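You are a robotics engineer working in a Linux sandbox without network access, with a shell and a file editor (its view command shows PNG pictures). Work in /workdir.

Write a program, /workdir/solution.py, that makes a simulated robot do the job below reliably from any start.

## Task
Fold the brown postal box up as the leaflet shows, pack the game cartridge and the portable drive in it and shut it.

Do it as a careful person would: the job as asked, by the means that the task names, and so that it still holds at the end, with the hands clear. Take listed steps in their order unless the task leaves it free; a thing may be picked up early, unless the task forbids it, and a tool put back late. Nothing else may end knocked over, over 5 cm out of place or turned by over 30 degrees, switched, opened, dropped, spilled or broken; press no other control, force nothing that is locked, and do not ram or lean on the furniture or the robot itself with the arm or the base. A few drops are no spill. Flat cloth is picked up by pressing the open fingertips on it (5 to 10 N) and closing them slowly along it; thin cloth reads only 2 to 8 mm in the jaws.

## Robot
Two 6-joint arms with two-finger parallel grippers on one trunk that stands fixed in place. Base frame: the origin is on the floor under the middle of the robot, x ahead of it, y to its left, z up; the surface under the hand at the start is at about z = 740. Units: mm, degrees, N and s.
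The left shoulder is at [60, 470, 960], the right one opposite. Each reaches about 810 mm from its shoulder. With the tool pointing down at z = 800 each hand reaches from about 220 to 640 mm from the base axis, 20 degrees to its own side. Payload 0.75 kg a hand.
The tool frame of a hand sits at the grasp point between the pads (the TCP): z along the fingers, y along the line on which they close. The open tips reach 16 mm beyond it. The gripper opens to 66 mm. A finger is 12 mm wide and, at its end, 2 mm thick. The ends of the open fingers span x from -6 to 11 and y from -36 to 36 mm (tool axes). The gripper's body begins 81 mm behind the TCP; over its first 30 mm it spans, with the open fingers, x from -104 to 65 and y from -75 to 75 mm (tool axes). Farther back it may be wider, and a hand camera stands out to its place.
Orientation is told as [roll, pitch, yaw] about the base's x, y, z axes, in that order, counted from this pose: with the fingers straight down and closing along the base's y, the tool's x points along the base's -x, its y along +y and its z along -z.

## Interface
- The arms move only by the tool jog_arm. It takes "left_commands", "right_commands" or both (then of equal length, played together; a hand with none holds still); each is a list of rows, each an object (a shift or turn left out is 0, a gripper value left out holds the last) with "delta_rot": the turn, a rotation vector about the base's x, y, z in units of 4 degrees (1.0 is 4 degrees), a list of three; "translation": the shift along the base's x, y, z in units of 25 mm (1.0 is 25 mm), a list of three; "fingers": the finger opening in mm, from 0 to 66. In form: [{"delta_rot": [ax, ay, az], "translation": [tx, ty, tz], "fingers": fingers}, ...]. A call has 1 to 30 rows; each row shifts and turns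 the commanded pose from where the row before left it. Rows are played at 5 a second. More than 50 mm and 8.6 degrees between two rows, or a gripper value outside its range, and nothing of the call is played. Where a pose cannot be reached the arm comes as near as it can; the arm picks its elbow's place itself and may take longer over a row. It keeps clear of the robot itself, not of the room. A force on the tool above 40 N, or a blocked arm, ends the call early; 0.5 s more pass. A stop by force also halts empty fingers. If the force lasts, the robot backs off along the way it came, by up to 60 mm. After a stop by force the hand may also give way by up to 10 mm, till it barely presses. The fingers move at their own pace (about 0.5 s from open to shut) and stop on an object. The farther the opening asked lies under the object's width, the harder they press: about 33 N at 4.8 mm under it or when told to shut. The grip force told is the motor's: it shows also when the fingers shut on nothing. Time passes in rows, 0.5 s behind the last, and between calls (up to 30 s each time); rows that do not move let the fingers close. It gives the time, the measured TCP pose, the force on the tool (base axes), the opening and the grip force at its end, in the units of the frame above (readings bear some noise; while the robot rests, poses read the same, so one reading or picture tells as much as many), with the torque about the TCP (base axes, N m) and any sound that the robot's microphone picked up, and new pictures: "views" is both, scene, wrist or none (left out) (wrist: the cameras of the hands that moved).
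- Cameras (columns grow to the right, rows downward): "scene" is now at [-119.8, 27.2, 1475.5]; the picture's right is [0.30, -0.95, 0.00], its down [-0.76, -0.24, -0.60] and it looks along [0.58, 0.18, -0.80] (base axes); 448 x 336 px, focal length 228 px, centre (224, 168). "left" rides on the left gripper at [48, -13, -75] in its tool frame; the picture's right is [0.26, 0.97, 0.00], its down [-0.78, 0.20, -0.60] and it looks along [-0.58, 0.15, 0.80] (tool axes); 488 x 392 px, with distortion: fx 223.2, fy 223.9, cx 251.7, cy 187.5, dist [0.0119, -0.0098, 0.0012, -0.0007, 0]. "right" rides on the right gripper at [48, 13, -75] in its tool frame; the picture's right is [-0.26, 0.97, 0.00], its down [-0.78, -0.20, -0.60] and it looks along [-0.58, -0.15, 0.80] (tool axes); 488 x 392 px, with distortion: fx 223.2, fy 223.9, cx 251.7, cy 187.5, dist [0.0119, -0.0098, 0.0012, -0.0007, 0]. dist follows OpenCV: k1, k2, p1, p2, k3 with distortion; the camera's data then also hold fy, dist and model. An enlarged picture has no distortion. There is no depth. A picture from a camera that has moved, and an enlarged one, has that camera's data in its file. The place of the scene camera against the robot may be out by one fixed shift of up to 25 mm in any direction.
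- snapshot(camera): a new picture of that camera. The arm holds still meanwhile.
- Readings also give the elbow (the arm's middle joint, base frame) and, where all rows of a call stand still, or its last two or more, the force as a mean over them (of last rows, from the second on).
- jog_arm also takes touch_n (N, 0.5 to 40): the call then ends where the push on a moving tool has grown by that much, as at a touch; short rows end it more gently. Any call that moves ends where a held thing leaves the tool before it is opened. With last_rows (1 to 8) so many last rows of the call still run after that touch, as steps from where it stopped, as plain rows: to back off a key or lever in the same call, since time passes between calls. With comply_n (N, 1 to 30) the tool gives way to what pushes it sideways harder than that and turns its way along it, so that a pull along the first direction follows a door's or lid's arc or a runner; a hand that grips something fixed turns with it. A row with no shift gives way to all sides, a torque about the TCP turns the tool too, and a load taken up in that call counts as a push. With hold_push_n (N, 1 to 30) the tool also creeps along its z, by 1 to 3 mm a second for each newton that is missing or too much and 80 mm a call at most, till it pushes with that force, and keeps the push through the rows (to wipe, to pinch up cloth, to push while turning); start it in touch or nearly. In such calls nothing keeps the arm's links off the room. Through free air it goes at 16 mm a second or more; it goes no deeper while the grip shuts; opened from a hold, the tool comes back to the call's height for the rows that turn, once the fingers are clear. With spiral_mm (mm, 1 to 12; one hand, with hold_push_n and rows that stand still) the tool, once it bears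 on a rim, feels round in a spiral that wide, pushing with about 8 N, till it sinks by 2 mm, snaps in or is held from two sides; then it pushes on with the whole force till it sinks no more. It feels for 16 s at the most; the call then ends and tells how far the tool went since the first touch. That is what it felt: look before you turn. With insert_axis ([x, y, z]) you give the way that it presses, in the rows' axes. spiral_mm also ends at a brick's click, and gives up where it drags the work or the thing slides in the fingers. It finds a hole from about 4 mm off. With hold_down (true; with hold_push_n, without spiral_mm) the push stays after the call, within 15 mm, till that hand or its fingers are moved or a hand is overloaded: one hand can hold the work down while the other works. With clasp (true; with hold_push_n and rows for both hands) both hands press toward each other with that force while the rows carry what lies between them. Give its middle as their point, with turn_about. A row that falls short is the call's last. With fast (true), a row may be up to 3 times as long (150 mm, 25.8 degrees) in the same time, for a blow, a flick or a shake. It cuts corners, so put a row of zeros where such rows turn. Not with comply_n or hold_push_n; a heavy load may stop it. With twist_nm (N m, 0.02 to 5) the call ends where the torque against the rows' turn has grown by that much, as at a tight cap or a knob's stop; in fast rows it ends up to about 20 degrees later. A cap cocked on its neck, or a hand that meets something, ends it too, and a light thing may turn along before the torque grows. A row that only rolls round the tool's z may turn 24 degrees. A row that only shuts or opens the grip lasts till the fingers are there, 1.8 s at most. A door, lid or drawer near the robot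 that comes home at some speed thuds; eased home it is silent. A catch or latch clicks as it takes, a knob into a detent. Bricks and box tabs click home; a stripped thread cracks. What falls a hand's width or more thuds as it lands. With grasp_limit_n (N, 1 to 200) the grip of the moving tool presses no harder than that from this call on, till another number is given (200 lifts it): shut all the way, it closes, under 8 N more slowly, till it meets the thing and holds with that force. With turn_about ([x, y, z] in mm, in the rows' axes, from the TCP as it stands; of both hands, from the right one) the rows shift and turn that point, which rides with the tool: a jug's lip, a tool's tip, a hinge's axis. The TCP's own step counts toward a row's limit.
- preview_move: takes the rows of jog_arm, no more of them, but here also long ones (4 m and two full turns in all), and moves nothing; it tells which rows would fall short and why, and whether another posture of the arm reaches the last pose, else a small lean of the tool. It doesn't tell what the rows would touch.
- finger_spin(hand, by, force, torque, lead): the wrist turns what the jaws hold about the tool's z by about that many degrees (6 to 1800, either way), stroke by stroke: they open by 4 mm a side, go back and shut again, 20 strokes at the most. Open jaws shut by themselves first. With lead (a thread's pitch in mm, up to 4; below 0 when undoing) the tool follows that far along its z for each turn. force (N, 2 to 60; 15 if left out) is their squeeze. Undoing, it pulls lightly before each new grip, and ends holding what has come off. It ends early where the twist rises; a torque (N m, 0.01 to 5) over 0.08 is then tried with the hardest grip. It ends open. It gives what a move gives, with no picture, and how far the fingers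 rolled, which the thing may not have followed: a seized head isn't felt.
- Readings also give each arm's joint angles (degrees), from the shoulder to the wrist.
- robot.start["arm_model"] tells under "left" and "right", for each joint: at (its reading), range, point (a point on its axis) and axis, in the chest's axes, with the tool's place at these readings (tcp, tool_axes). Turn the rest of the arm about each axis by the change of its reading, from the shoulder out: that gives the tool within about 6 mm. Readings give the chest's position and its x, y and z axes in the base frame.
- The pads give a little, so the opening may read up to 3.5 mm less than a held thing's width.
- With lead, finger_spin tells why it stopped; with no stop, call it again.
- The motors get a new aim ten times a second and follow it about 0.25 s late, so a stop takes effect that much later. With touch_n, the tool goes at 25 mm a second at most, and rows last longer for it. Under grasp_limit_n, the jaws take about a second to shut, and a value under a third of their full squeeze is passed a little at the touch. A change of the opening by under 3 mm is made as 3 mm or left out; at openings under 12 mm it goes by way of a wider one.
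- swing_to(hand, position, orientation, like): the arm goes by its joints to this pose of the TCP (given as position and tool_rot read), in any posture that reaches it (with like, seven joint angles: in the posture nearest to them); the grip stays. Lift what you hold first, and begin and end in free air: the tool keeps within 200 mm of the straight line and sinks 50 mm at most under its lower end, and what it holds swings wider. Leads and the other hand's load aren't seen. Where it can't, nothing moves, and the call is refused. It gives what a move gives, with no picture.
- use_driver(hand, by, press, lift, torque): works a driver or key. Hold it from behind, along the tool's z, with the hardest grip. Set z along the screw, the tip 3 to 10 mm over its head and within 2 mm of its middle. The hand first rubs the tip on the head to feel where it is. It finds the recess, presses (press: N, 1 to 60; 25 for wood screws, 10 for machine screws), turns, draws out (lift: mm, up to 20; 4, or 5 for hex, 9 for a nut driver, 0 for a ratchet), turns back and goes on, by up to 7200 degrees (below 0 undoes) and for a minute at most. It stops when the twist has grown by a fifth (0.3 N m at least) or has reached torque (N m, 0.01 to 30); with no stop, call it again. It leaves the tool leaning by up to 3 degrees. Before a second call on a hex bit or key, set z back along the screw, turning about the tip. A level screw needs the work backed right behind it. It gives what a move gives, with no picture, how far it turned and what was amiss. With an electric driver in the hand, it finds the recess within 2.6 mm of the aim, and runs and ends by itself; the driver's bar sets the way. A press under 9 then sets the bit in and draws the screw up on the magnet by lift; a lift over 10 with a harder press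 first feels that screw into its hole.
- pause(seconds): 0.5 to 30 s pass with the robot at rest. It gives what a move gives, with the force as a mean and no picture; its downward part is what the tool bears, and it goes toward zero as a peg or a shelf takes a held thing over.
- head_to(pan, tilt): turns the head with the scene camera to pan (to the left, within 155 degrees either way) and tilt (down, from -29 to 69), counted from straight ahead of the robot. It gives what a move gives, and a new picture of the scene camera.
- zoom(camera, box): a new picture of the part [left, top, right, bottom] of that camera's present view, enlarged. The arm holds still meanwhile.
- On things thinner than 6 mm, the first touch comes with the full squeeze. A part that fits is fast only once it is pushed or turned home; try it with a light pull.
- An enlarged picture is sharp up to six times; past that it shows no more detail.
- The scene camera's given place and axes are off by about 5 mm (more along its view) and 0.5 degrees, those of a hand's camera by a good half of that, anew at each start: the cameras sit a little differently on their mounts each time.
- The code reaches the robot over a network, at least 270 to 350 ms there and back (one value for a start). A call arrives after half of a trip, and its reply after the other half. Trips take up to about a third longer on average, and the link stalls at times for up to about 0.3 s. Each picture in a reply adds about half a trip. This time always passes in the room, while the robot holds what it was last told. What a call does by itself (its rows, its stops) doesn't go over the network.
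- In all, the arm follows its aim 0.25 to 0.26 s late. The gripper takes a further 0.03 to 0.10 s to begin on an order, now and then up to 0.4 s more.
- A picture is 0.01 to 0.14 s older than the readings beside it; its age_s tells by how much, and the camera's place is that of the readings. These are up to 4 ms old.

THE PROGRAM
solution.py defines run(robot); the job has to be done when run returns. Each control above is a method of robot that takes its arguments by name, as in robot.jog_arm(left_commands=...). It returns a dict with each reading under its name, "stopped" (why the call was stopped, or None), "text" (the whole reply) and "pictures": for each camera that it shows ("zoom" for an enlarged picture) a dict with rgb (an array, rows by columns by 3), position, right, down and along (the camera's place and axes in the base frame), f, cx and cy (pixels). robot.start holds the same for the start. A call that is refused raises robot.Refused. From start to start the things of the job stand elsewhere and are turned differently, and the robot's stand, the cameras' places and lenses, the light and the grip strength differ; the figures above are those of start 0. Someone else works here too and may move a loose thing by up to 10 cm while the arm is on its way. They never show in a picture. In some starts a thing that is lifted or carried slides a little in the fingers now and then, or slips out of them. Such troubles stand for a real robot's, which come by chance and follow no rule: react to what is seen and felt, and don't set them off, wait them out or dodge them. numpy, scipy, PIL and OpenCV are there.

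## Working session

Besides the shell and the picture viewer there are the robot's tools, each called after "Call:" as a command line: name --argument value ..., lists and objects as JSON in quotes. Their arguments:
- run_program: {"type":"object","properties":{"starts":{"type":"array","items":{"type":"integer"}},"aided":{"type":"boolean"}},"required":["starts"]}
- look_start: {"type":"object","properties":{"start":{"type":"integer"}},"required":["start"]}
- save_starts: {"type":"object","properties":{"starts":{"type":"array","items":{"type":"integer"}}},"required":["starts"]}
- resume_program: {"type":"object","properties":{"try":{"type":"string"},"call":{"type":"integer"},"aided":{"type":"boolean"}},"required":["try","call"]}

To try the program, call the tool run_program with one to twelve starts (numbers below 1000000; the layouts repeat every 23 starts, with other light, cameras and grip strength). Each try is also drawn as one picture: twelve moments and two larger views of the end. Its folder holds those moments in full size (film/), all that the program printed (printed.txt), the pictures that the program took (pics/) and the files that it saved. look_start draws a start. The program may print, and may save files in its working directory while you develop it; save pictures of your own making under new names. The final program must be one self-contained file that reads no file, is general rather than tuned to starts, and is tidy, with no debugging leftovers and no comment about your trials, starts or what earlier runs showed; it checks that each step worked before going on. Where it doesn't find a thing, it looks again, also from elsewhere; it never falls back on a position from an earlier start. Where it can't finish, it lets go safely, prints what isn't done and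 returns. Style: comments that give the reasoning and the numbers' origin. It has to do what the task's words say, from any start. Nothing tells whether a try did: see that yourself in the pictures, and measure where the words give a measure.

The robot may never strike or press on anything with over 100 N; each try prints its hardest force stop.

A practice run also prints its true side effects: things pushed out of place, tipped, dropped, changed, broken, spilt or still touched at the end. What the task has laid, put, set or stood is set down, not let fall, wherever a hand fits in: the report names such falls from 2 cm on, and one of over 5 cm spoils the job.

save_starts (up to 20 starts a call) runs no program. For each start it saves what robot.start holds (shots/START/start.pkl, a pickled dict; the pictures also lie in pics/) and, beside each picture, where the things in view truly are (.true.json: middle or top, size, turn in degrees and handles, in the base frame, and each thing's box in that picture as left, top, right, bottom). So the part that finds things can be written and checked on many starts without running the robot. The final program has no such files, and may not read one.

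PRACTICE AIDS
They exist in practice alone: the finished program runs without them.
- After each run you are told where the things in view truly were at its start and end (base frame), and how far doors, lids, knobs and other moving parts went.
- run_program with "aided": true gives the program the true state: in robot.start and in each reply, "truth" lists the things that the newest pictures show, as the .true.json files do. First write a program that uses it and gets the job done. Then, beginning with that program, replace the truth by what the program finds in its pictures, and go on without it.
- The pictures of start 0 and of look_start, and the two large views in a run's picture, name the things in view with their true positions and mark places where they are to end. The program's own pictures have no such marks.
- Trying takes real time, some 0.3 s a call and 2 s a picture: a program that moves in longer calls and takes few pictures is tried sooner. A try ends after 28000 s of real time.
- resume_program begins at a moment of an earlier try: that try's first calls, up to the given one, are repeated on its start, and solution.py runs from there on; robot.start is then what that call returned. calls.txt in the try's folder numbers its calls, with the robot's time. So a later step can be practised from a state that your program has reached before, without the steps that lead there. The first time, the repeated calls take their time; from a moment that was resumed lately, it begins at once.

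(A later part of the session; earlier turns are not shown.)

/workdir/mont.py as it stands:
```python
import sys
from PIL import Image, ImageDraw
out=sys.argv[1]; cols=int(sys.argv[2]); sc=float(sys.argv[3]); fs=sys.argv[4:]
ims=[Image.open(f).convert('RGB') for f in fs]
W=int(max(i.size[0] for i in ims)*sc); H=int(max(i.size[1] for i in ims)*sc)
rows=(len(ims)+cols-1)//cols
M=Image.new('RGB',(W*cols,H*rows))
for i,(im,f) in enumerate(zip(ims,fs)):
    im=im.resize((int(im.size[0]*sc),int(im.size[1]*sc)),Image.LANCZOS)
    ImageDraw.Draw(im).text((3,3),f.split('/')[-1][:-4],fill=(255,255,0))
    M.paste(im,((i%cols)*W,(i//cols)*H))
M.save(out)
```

```bash
cd /workdir; python3 mont.py pics/a.png 3 1 shots/0/pics/*scene.png shots/6/pics/*scene.png shots/13/pics/*scene.png shots/17/pics/*scene.png shots/18/pics/*scene.png shots/20/pics/*scene.png
```

```text
(no output)
```

View /workdir/pics/a.png

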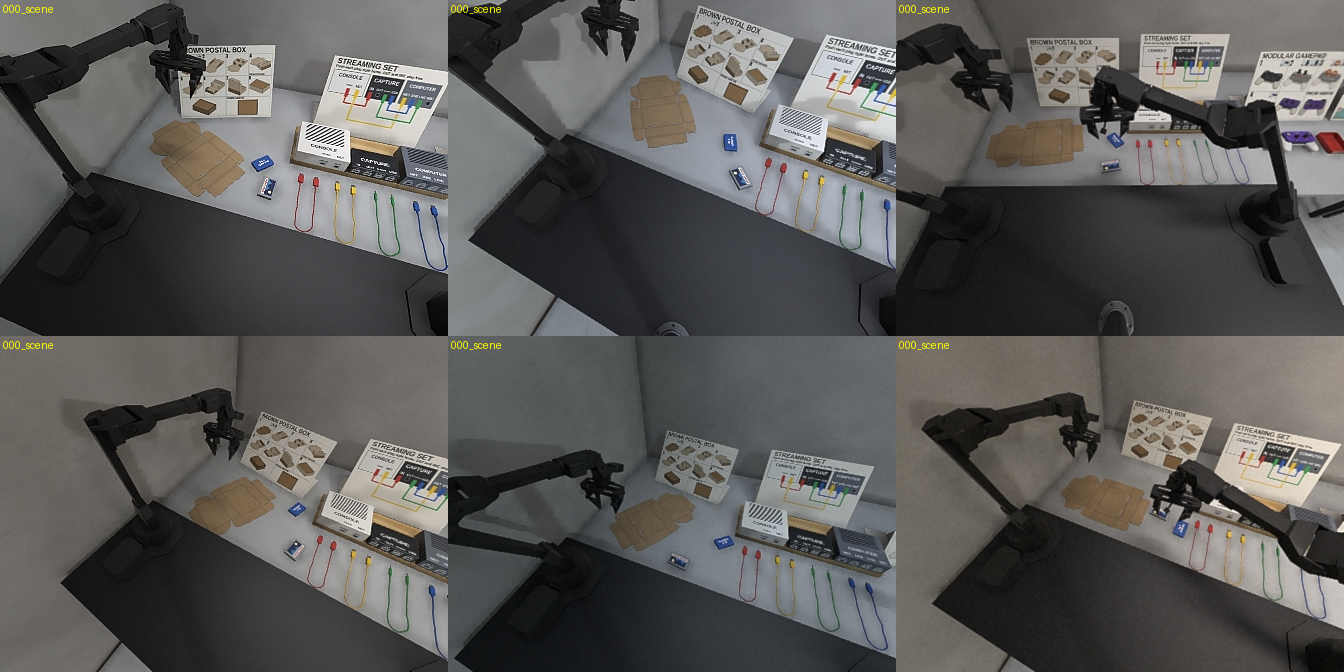

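```bash
cd /workdir; ls; wc -l dev/*.py; cat build.py; cat dev/fold.py
```

```text
build.py
cal20.pkl
dev
feas.py
geo.py
last.sh
log.txt
mont.py
pics
runs
shots
solution.py
start0
t.py
tab.py
u.py
   41 dev/base.py
  140 dev/ctl.py
   13 dev/dbg.py
   98 dev/devtools.py
   24 dev/e1.py
   20 dev/e2.py
   22 dev/e3.py
  262 dev/fold.py
   97 dev/fold_045.py
  150 dev/fold_049.py
   70 dev/fold_old.py
   32 dev/kin.py
   30 dev/p1.py
   22 dev/p2.py
   40 dev/p3.py
   29 dev/u.py
  242 dev/vis.py
 1332 total
import sys,base64,zlib
main=sys.argv[1]; src=''.join(open(f'dev/{f}.py').read()+'\n' for f in ('vis','kin','ctl','fold','dbg','devtools'))
ck=None
if len(sys.argv)>2:
    import pickle
    raw=open(sys.argv[2],'rb').read(); ck=base64.b64encode(zlib.compress(raw)).decode(); print('resume at call',pickle.loads(raw)[0]['calls'])
open('solution.py','w').write(src+f'CK={ck!r}\n'+open(f'dev/{main}.py').read())
def sind(a): return np.sin(np.radians(a))
def cosd(a): return np.cos(np.radians(a))
def wrap(a): return (a+180)%360-180
FLOOR=2.5
# crease: place along it, the panel and point of the free edge, how far inside the anchor finger may stand, last gap
FOLDS={'side-':(0,'side-',(-134.6,0),30,152),'side+':(0,'side+',(134.6,0),30,152),
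       'top':(0,'inner',(0,-163.4),32,175),'front':(0,'top',(0,-119.1),20,0),
       'wing-':(185,'wing-',(-121.7,185),26,148),'wing+':(185,'wing+',(121.7,185),26,148),'flap':(0,'flap',(0,269.4),32,172)}
class Crease:
    """Hand poses across a flat-lying crease: u runs outward over the panel, z up from the table."""
    def __init__(s,box,name,flip=1,tilt=0):
        Rs,ps=box.frames(); k=IDX[name]; j=PARENT[k]; along,panel,point,s.most,s.over=FOLDS[name]
        s.name,s.flip,s.tilt=name,flip,tilt
        a=Rs[j]@AXIS[k]; s.a=unit(a*[1,1,0]); s.u=np.cross(UP,s.a)
        s.o=Rs[j]@(PIVOT[k]+abs(AXIS[k])*along)+ps[j]; s.o[2]=TABLE
        s.edge=s.local(box.at(panel,(*point,-HALF_T))); mid=s.local(box.at(panel,(*point,0)))-[0,HALF_T]
        s.length=np.linalg.norm(mid); s.angle=np.degrees(np.arctan2(mid[1],mid[0]))
    def at(s,box): return Crease(box,s.name,s.flip,s.tilt)
    def pose(s,u,z,lean,opening,press=None,inward=0,share=0):
        c=s.u*cosd(lean)+UP*sind(lean); R=tool_axes(rotv(c*s.tilt)@(s.u*sind(lean)-UP*cosd(lean)),c*s.flip)
        low=-4.75*np.sign(R[2,0])*min(1,abs(s.tilt)/3); foot=s.o+s.u*(u-2.8)+UP*z
        p=foot-R@(TIP+[low,-s.flip*(opening/2+2.8),0])
        return (p,R) if press is None else (p,R,-UP*press-s.u*inward,foot+c*opening*share)
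    def local(s,P): return np.array([(P-s.o)@s.u,P[2]-TABLE])
def best_crease(hand,box,name,u0,last_lean,fussy):
    options=[Crease(box,name,f,t) for f in (1,-1) for t in (0,-12,12,-22,22)]
    ease=[hand.ease([c.pose(u0,FLOOR,a,g) for a,g in zip(np.linspace(-3.5,last_lean,4),(66,60,55,45))]+[c.pose(u0,60,0,66)]) for c in options]
    k=int(np.argmax([min(e,12)-abs(c.tilt)*fussy-(50 if e<0 else 0) for c,e in zip(options,ease)])); return options[k],ease[k]
def travel(rig,p,R,grip,height=850):
    L=rig.left; here,now=L.pose
    if np.linalg.norm(here-p)>70 or np.linalg.norm(turn_between(now,R))>40:
        if here[2]<height-5: rig.line(L,[*here[:2],height])
        rig.swing(L,[*p[:2],max(height,p[2])],R,grip=grip,grasp_limit_n=200); rig.sync(L)
    rig.line(L,p,R,grip=grip,step=18,grasp_limit_n=200)
def let_go(rig,c,u0,lean,height):
    L=rig.left; gs=np.linspace(L.opening,66,int((66-L.opening)/7)+3)[1:]
    rig.follow(L,[c.pose(u0,FLOOR,lean,g,6) for g in gs]+[c.pose(u0,4+height*t,lean*(1-t*t),66) for t in np.linspace(0.1,1,10)],list(gs)+[66]*10,learn=False,grasp_limit_n=200)
SQ=[11]
def prise(rig,box,name):
    L=rig.left; length=Crease(box,name).length; reach=min(21,63-length); level=-2.4; N=16
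    flat=Crease(box,name).edge[1]<3.5
    c,ease=best_crease(L,box,name,-reach,45,1.0 if flat else 0.25); last=45
    if flat and c.tilt:
        c2,ease2=best_crease(L,box,name,-reach,28,1.0)
        if abs(c2.tilt)<abs(c.tilt): c,ease,last=c2,ease2,28
    log(name,'flip',c.flip,'tilt',c.tilt,'ease',ease,'last',last)
    if ease<0: raise Halted('out of reach')
    high=75 if name=='front' else 30+c.edge[1]; u0=-reach
    travel(rig,*c.pose(u0,high,level,66),66); box=see(rig,box,{name:5},'above'); c=c.at(box)
    if name=='front': u0=max(c.local(box.at('inner',(0,-163.4,-HALF_T)))[0]-4,c.edge[0]+1)+2-66
    elif not flat: u0=c.edge[0]+3-66 if length>45 else u0
    g=min(66,c.edge[0]+3-u0) if name!='front' else 66
    for z in (17,9): rig.line(L,*c.pose(u0,z,level,g),grip=g,step=5)
    rig.follow(L,[c.pose(u0,z,level,g,f,0,0.3) for z,f in ((5,0),(FLOOR,0),(FLOOR,3),(FLOOR,N/2),(FLOOR,N-3))],learn=False)
    for _ in range(3):
        tips(c,'down'); step=c.local(L.tip(-c.flip))[1]-c.local(L.tip(c.flip))[1]
        if 1.7<step<2.7: break
        level+=np.degrees((step-2.2)/g)*1.2; rig.follow(L,[c.pose(u0,FLOOR,level,g,N-3,0,0.3)],learn=False)
    u0=c.local(L.tip(-c.flip))[0]; span=c.edge[0]-u0
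    rig.follow(L,[c.pose(u0,FLOOR,level,span,N-3,0,0.3)]*4,[0]*4,learn=False,grasp_limit_n=6.5); tips(c,'close')
    a=level; held=True; out=[]
    for top,n,S in ((12,12,9),(28,8,SQ[0]),(45,6,8)):
        if top>last: break
        u0=min(c.local(L.tip(-c.flip))[0],-3) if a<3 else u0; g=L.opening
        def gap(x): return np.sqrt(length**2-(u0*sind(x))**2)-u0*cosd(x)-2*x/45
        leans=a+(top-a)*np.linspace(0,1,n+1)[1:]**(1.5 if a<0 else 1); ff=L.false_force(c.pose(u0,FLOOR,top-1,g),c.pose(u0,FLOOR,top,g))[2]
        rig.follow(L,[c.pose(u0,FLOOR,x,g+gap(x)-gap(a),N-1-0.15*ff,np.interp(x,[-2,2],[0,2]),np.interp(x,[level,level+2],[0.3,0])) for x in leans],[0]*n,learn=False,grasp_limit_n=S); tips(c,'lift')
        a=top; held=L.opening>length-6; out.append('%.1f/%.1f'%(L.opening,L.squeeze))
        if not held or top==12 and L.opening<length: break
    if held: rig.call('pause',seconds=3)
    let_go(rig,c,u0,a,high+10); box[name]=(0.64*1.2*a-8 if held else 3)
    box=see(rig,box,{name:10},'prised'); log('RES',name,'S',SQ[0],'tilt',c.tilt,'HELD' if held else 'LOST',a,' '.join(out),'rest %.1f'%c.at(box).angle)
    return box
def fold_over(rig,box,name,hold=8):
    L=rig.left; c=Crease(box,name); u0=max(c.edge[0]+3-66,-c.most)
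    c,ease=best_crease(L,box,name,u0,45,0.25); log(name,'over flip',c.flip,'tilt',c.tilt,'ease',ease)
    if ease<0: raise Halted('out of reach')
    high=80 if name=='front' else c.edge[1]+12; top=c.pose(u0,high,0,66)
    if np.linalg.norm(turn_between(L.pose[1],top[1]))>8 or np.linalg.norm(L.pose[0]-top[0])>45:
        travel(rig,*top,66); box=see(rig,box,{name:5},'again'); c=c.at(box); u0=max(c.edge[0]+3-66,-c.most)
    for z in (high,8): rig.line(L,*c.pose(u0,z,0,66),step=8)
    rig.follow(L,[c.pose(u0,z,0,66,f) for z,f in ((5,0),(FLOOR,0),(FLOOR,3),(FLOOR,6),(FLOOR,10))],learn=False); tips(c,'press')
    u0=c.local(L.tip(-c.flip))[0]; leans=np.linspace(0,45,11)
    slant=np.degrees(np.arcsin(np.minimum((c.edge[1]-2-u0*sind(leans))/c.length,1))); slant=np.minimum(slant,max(slant[0],58))
    if name=='front': slant=np.minimum(slant,93-leans)
    gs=np.minimum(c.length*cosd(slant)-u0*cosd(leans)-0.0875*c.edge[1]+1.5*sind(slant)-2*leans/45,64)
    rig.follow(L,[c.pose(u0,FLOOR,0,gs[0],12)]*3,[gs[0]-5]*3,learn=False,grasp_limit_n=5)
    rig.follow(L,[c.pose(u0,FLOOR,a,g,12,1) for a,g in zip(leans[1:],gs[1:])],gs[1:]-3,learn=False); tips(c,'lean %.0f %.1f'%(slant[-1],gs[-1]))
    done=slant[-1]>49 and name!='front'
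    if done:
        slope=np.tan(np.radians(180-c.over)); end=max((0.2-slope*u0)/(0.68+0.73*slope),5)
        gs=np.linspace(min(L.opening,gs[-1]+2),end-1.5,int((gs[-1]-end)/4)+3)[1:]
        for part,force in ((gs[:2],7),(gs[2:],11)):
            rig.follow(L,[c.pose(u0,FLOOR,45,max(g,end+1),12,1) for g in part],part,learn=False,grasp_limit_n=force); tips(c,'shut %.1f'%part[-1])
            if L.opening>part[-1]+5: break
    rig.call('pause',seconds=hold if done or name=='front' else 1); let_go(rig,c,u0,45,75 if name in('front','top') else 55); box[name]=80 if done else 50
    return see(rig,box,{name:10},'folded')
def raise_panel(rig,box,name,rest):
    for _ in range(6):
        angle=Crease(box,name).angle
        if angle>rest: return box
        try: box=prise(rig,box,name) if angle<15 else fold_over(rig,box,name)
        except Halted as e:
            log('RES halted',e); L=rig.left; rig.line(L,L.pose[0]+[0,0,6],grip=66,grasp_limit_n=200); rig.line(L,L.pose[0]+[0,0,70]); box=see(rig,box,{name:10},'halted')
    raise Halted('not raised')
def wall_pose(box,name,flip,z=27):
    c=Crease(box,name); R=tool_axes(-UP,c.u*flip)
    return tcp_for(c.o+UP*z+c.u*3,R),R
def moved(box,goal,t):
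    b=box.copy(); mid=np.array([0,50,0.]); b.R=rotv([0,0,t*wrap(goal.yaw-box.yaw)])@box.R
    b.p=(1-t)*(box.p+box.R@mid)+t*(goal.p+goal.R@mid)-b.R@mid; return b
def drag(rig,box,goal):
    L=rig.left
    for _ in range(3):
        if np.linalg.norm((box.p-goal.p)[:2])<22 and abs(wrap(box.yaw-goal.yaw))<9: break
        options=[(n,f,e) for n in ('side-','side+') if box[n]>65 for f in (1,-1) for e in (1,0.6)]
        score=[min(L.ease([wall_pose(moved(box,goal,t),n,f) for t in np.linspace(0,e,7)]),10)+5*e for n,f,e in options]
        name,flip,end=options[int(np.argmax(score))]; log('drag',name,flip,end,max(score))
        travel(rig,*wall_pose(box,name,flip,75),36); box=see(rig,box,{name:5},'wall')
        for z in (52,27): rig.line(L,*wall_pose(box,name,flip,z),step=9)
        rig.follow(L,[wall_pose(box,name,flip)]*3,[0]*3,grasp_limit_n=25)
        n=int(max(np.linalg.norm(box.p-goal.p)/10,abs(wrap(box.yaw-goal.yaw))/3.5)*end)+3
        new=moved(box,goal,end)
        rig.follow(L,[wall_pose(moved(box,goal,t),name,flip,31) for t in np.linspace(0,end,n)]+[wall_pose(new,name,flip,z) for z in (29,27)],learn=False)
        rig.follow(L,[wall_pose(new,name,flip,z) for z in (27,27,27,40,58,75)],[36]*6,grasp_limit_n=200)
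        box=see(rig,new,{name:5},'dragged')
    return box
def ear_pose(box,name,angle,flip,depth=11,radius=34):
    b=box.copy(); b[name]=angle; Rs,ps=b.frames(); k=IDX[name]; sx=1 if name[-1]=='+' else -1; sy=np.sign(PIVOT[k][1])
    R=tool_axes(-sx*Rs[k][:,0],flip*Rs[k][:,2])
    return tcp_for(Rs[k]@[sx*(132.6-depth),sy*(60.7+radius),0]+ps[k],R),R
def fold_ear(rig,box,name,over=150):
    L=rig.left; t=box[name]
    ease,flip=max((L.ease([ear_pose(box,name,a,f) for a in np.linspace(t,over,6)]),f) for f in (1,-1)); log(name,'flip',flip,ease)
    if ease<0: raise Halted('out of reach')
    travel(rig,*ear_pose(box,name,t,flip,-40),30); box=see(rig,box,{name:5},'ear'); t=box[name]
    for d in (-8,11): rig.line(L,*ear_pose(box,name,t,flip,d),step=8)
    rig.follow(L,[ear_pose(box,name,t,flip)]*3,[0]*3,grasp_limit_n=15)
    rig.follow(L,[ear_pose(box,name,a,flip) for a in np.linspace(t,over,25)[1:]],learn=False)
    rig.call('pause',seconds=7)
    rig.follow(L,[ear_pose(box,name,a,flip) for a in np.linspace(over,92,10)[1:]],learn=False)
    rig.follow(L,[ear_pose(box,name,92,flip,d) for d in (11,11,11,0,-15,-30,-45)],[24]*7,grasp_limit_n=200); box[name]=80
    return see(rig,box,{name:10},'eared')
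def folded(box,**angles):
    b=box.copy()
    for name,angle in angles.items(): b[name]=angle
    return b
def roll_front(rig,box):
    L=rig.left
    def pose(c,u,z,g): return c.pose(u,z,0,g)
    ease,flip=max((L.ease([pose(Crease(box,'front',f),-20,z,50) for z in (90,15)]),f) for f in (1,-1)); c=Crease(box,'front',flip)
    travel(rig,*pose(c,-5,95,44),44); box=see(rig,box,{'front':5,'top':5,'inner':5},'roll'); c=c.at(box)
    def spot(front,more): return c.local(folded(box,front=front,inner=box['inner']+more).at('inner',(0,-119.1-36,-HALF_T)))
    rise=np.array([spot(box['front']+t*(93-box['front']),14*t**0.6) for t in np.linspace(0,1,13)])+np.outer(np.linspace(1,0,13),[2.8,0])
    rig.line(L,*pose(c,rise[0,0],rise[0,1]+5,44),step=8)
    for part in (rise[:7],rise[7:]):
        rig.follow(L,[pose(c,*x,44) for x in part],learn=False,views='scene'); tips(c,'rise')
    first=93+box['top']+box['inner']+14
    way=[(1.0-36*cosd(a-180)-np.interp(a,[220,262],[3,5]),np.interp(a,[220,262],[55,53])-36*sind(a-180)) for a in np.linspace(first,264,19)]
    for part in (way[:6],way[6:12],way[12:]):
        rig.follow(L,[pose(c,u,z,0.5-u) for u,z in part],[0.5-u for u,z in part],learn=False,views='scene',grasp_limit_n=15); tips(c,'roll')
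        if c.local(L.tip(-flip))[1]>part[-1][1]+6: log('RES jammed'); break
    else:
        squeeze(rig,c,17,30,0)
    return unhand(rig,c,box)
def squeeze(rig,c,z,force,press):
    L=rig.left
    rig.follow(L,[c.pose(-8.5,z,0,10)]*6,[0]*6,learn=False,views='scene',grasp_limit_n=force); tips(c,'squeeze')
    if press:
        rig.follow(L,[c.pose(-8.5,z-4*t,0,10,press*t,0,0.5) for t in np.linspace(0.2,1,5)],learn=False,views='scene'); tips(c,'drag down')
    rig.call('pause',seconds=4)
def unhand(rig,c,box):
    L=rig.left; z=c.local(L.tip())[1]
    way=[(-16,z,20),(-24,z+3,30),(-34,z+8,44),(-44,z+14,60),(-47,z+24,66),(-47,z+40,66),(-44,75,66),(-40,90,66)]
    rig.follow(L,[c.pose(u,z,0,g) for u,z,g in way],[g for u,z,g in way],grasp_limit_n=200)
    return see(rig,box,{'front':5,'top':5,'inner':5},'rolled')
def press_top(rig,box,force=26,inward=1):
    L=rig.left
    def pose(box,flip,u,z,press=None):
        c=Crease(box,'front'); R=tool_axes(-UP,c.a*flip); P=c.o+c.u*u+UP*z
        return (tcp_for(P,R),R) if press is None else (tcp_for(P,R),R,-UP*press-c.u*inward*press/force,P)
    ease,flip=max((L.ease([pose(box,f,0,z) for z in (90,50)]),f) for f in (1,-1))
    travel(rig,*pose(box,flip,0,90),30); box=see(rig,box,{'front':5,'top':5,'inner':5},'press'); c=Crease(box,'front')
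    def apex(front,top):
        b=folded(box,front=front,top=top); return c.local(b.at('top',(0,-119.1,0)))+[1.5,1.5]
    way=[apex(box['front']+t*(92-box['front']),box['top']) for t in (0,0.33,0.67,1)]+[apex(92,box['top']+t*(90-box['top'])) for t in np.linspace(0.2,1,5)]
    forces=[0,2,4,6,10,14,18,22,force]
    for z in (12,4): rig.line(L,*pose(box,flip,way[0][0],way[0][1]+z),step=6)
    for a,b in ((0,4),(4,7),(7,9)):
        rig.follow(L,[pose(box,flip,*x,f) for x,f in zip(way[a:b],forces[a:b])],learn=False,views='scene'); log('   press',c.local(L.tip()),L.force,brief('front',*WATCH))
    rig.call('pause',seconds=4)
    rig.follow(L,[pose(box,flip,*way[-1],f) for f in (15,5)]+[pose(box,flip,way[-1][0],z) for z in (55,62,75,90)],learn=False)
    return see(rig,box,{'front':5,'top':5,'inner':5},'pressed')
def resqueeze(rig,box,force,press):
    L=rig.left
    ease,flip=max((L.ease([Crease(box,'front',f).pose(-20,z,0,50) for z in (90,15)]),f) for f in (1,-1)); c=Crease(box,'front',flip)
    travel(rig,*c.pose(-46,85,0,66),66); box=see(rig,box,{'front':5,'top':5,'inner':5},'again'); c=c.at(box)
    rig.line(L,*c.pose(-46,22,0,66),step=10)
    way=[(-38,22,50),(-30,21,36),(-22,20,26),(-15,19,18)]
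    rig.follow(L,[c.pose(u,z,0,g) for u,z,g in way],[g for u,z,g in way],learn=False,grasp_limit_n=15)
    squeeze(rig,c,19,force,press); return unhand(rig,c,box)
def item_pose(x,y,yaw,z):
    R=tool_axes(-UP,np.array([-sind(yaw),cosd(yaw),0])); return tcp_for([x,y,z],R),R
def pull_closer(rig,item):
    L=rig.left; at=np.array([item[0],item[1],TABLE+16]); out=(at-SHOULDER['left'])*[1,1,0]; far=np.linalg.norm(out); out/=far
    R=tool_axes(out*sind(35)-UP*cosd(35),np.cross(UP,out)); end=at-out*(far-545)
    def pose(P,z,press=None):
        foot=P+UP*z; p=tcp_for(foot+R[:,0]*4.75*np.sign(R[2,0]),R)
        return (p,R) if press is None else (p,R,-UP*press,foot)
    travel(rig,*pose(at,40),26); rig.line(L,*pose(at,5),step=8)
    rig.follow(L,[pose(at,0,f) for f in (0,3,6)]+[pose(P,0,6) for P in np.linspace(at,end,12)]+[pose(end,z) for z in (5,15,40)],learn=False)
    return (*end[:2],item[2])
def pack(rig,box,name,item,width,across):
    L=rig.left
    def grips(item): return max((L.ease([item_pose(item[0],item[1],item[2]+f,z) for z in (830,745)]),f) for f in (0,180))
    if grips(item)[0]<0: item=pull_closer(rig,item)
    turn=grips(item)[1]; travel(rig,*item_pose(item[0],item[1],item[2]+turn,810),66); item=see_item(rig,name,item)
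    x,y,yaw=item[0],item[1],item[2]+turn
    for z in (768,745): rig.line(L,*item_pose(x,y,yaw,z),step=10)
    rig.follow(L,[item_pose(x,y,yaw,745)]*5,[0]*5,grasp_limit_n=25); low=L.tip()[2]-TABLE; log('gripped',L.opening,L.squeeze,low)
    X,Y,_=box.at('base',(across,3,0))
    ease,yaw2=max((L.ease([item_pose(X,Y,box.yaw+f,z) for z in (830,748)]),box.yaw+f) for f in (90,270))
    rig.line(L,*item_pose(x,y,yaw,815),step=15); rig.swing(L,*item_pose(X,Y,yaw2,815)); log('carried',L.opening)
    for z in (800,757): rig.line(L,*item_pose(X,Y,yaw2,z),step=8)
    rig.line(L,*item_pose(X,Y,yaw2,TABLE+low+2.5),step=4)
    rig.follow(L,[item_pose(X,Y,yaw2,TABLE+low+z) for z in (2.5,2.5,2.5,10,25,45,70)],[width+6]*7,grasp_limit_n=200)
    return see(rig,box,{},'packed')
def flap_pose(box,flip,tilt,depth=13):
    Rs,ps=box.frames(); k=IDX['flap']; R=tool_axes(rotv(Rs[k][:,2]*tilt)@-Rs[k][:,1],flip*Rs[k][:,2])
    return tcp_for(Rs[k]@[0,269.4-depth,0]+ps[k],R),R
def lift_lid(rig,box,total=90):
    L=rig.left
    def raised(a): return folded(box,back=0.6*a,lid=0.4*a,flap=box['flap']-min(a/5,10))
    ease,flip,tilt=max((min(L.ease([flap_pose(raised(a),f,t) for a in np.linspace(0,total,7)]),15)-abs(t)*0.1,f,t) for f in (1,-1) for t in (0,20,-20)); log('lid',ease,flip,tilt)
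    travel(rig,*flap_pose(box,flip,tilt,-40),30); box=see(rig,box,{'flap':5},'flap')
    for d in (-8,13): rig.line(L,*flap_pose(box,flip,tilt,d),step=8)
    rig.follow(L,[flap_pose(box,flip,tilt)]*3,[0]*3,grasp_limit_n=15)
    rig.follow(L,[flap_pose(raised(a),flip,tilt) for a in np.linspace(0,total,25)[1:]],learn=False,views='scene'); log('lifted',truth())
    rig.call('pause',seconds=7); rest=0.64*total-11
    rig.follow(L,[flap_pose(raised(a),flip,tilt) for a in np.linspace(total,rest,12)[1:]],learn=False)
    box=raised(rest); rig.follow(L,[flap_pose(box,flip,tilt,d) for d in (13,13,13,0,-15,-30,-45)],[30]*7,grasp_limit_n=200)
    return see(rig,box,{'back':10,'lid':10,'flap':5},'lid')
def lid_pose(box,flip,ahead=0,above=0,press=None):
    forward_=-box.R[:,1]; a=max(box['back']+box['lid'],106); R=tool_axes(-UP,box.R[:,0]*flip)
    corner=box.at('lid',(0,230.2,-HALF_T))+12*(forward_*cosd(a)-UP*sind(a))+forward_*ahead+UP*above
    p=tcp_for(corner-forward_*4.75*np.clip((180-a)/30,0,1),R)
    return (p,R) if press is None else (p,R,-UP*press,corner)
def shut_lid(rig,box,force=14):
    L=rig.left
    def way(box):
        b0,l0=box['back'],box['lid']
        return [folded(box,back=b0+t*(92-b0),lid=l0+t*(max(l0,45)-l0)) for t in np.linspace(0,1,22)]+[folded(box,back=92,lid=l) for l in np.linspace(max(l0,45),88,19)[1:]]
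    ease,flip=max((L.ease([lid_pose(b,f) for b in way(box)[::6]]),f) for f in (1,-1)); log('shut',ease,flip)
    travel(rig,*lid_pose(box,flip,-15,50),40,930); box=see(rig,box,{'back':5,'lid':5,'flap':5},'behind'); boxes=way(box)
    rig.line(L,*lid_pose(box,flip,-12),step=10)
    for a,b in ((0,12),(12,22),(22,28),(28,32),(32,36),(36,40)):
        rig.follow(L,[lid_pose(x,flip,min(i/6,3)) for i,x in enumerate(boxes)][a:b],learn=False,views='scene')
        log('   shut',L.tip()-lid_pose(boxes[b-1],flip)[0]-[0,0,-16],L.force,brief('back','lid','flap','wing-','wing+','inner','side-'))
    rig.follow(L,[lid_pose(boxes[-1],flip,3,0,f) for f in (4,8,force)],learn=False,views='scene'); log('   down',L.tip(),L.force,brief('back','lid','flap','wing-','wing+','inner','side-'))
    rig.call('pause',seconds=12)
    rig.follow(L,[lid_pose(boxes[-1],flip,3,0,5)]+[lid_pose(boxes[-1],flip,3,z) for z in (3,10,25,45,70,100)],learn=False,views='scene'); log('RES lid',truth())
    return see(rig,boxes[-1],{'back':5,'lid':5},'shut')
```

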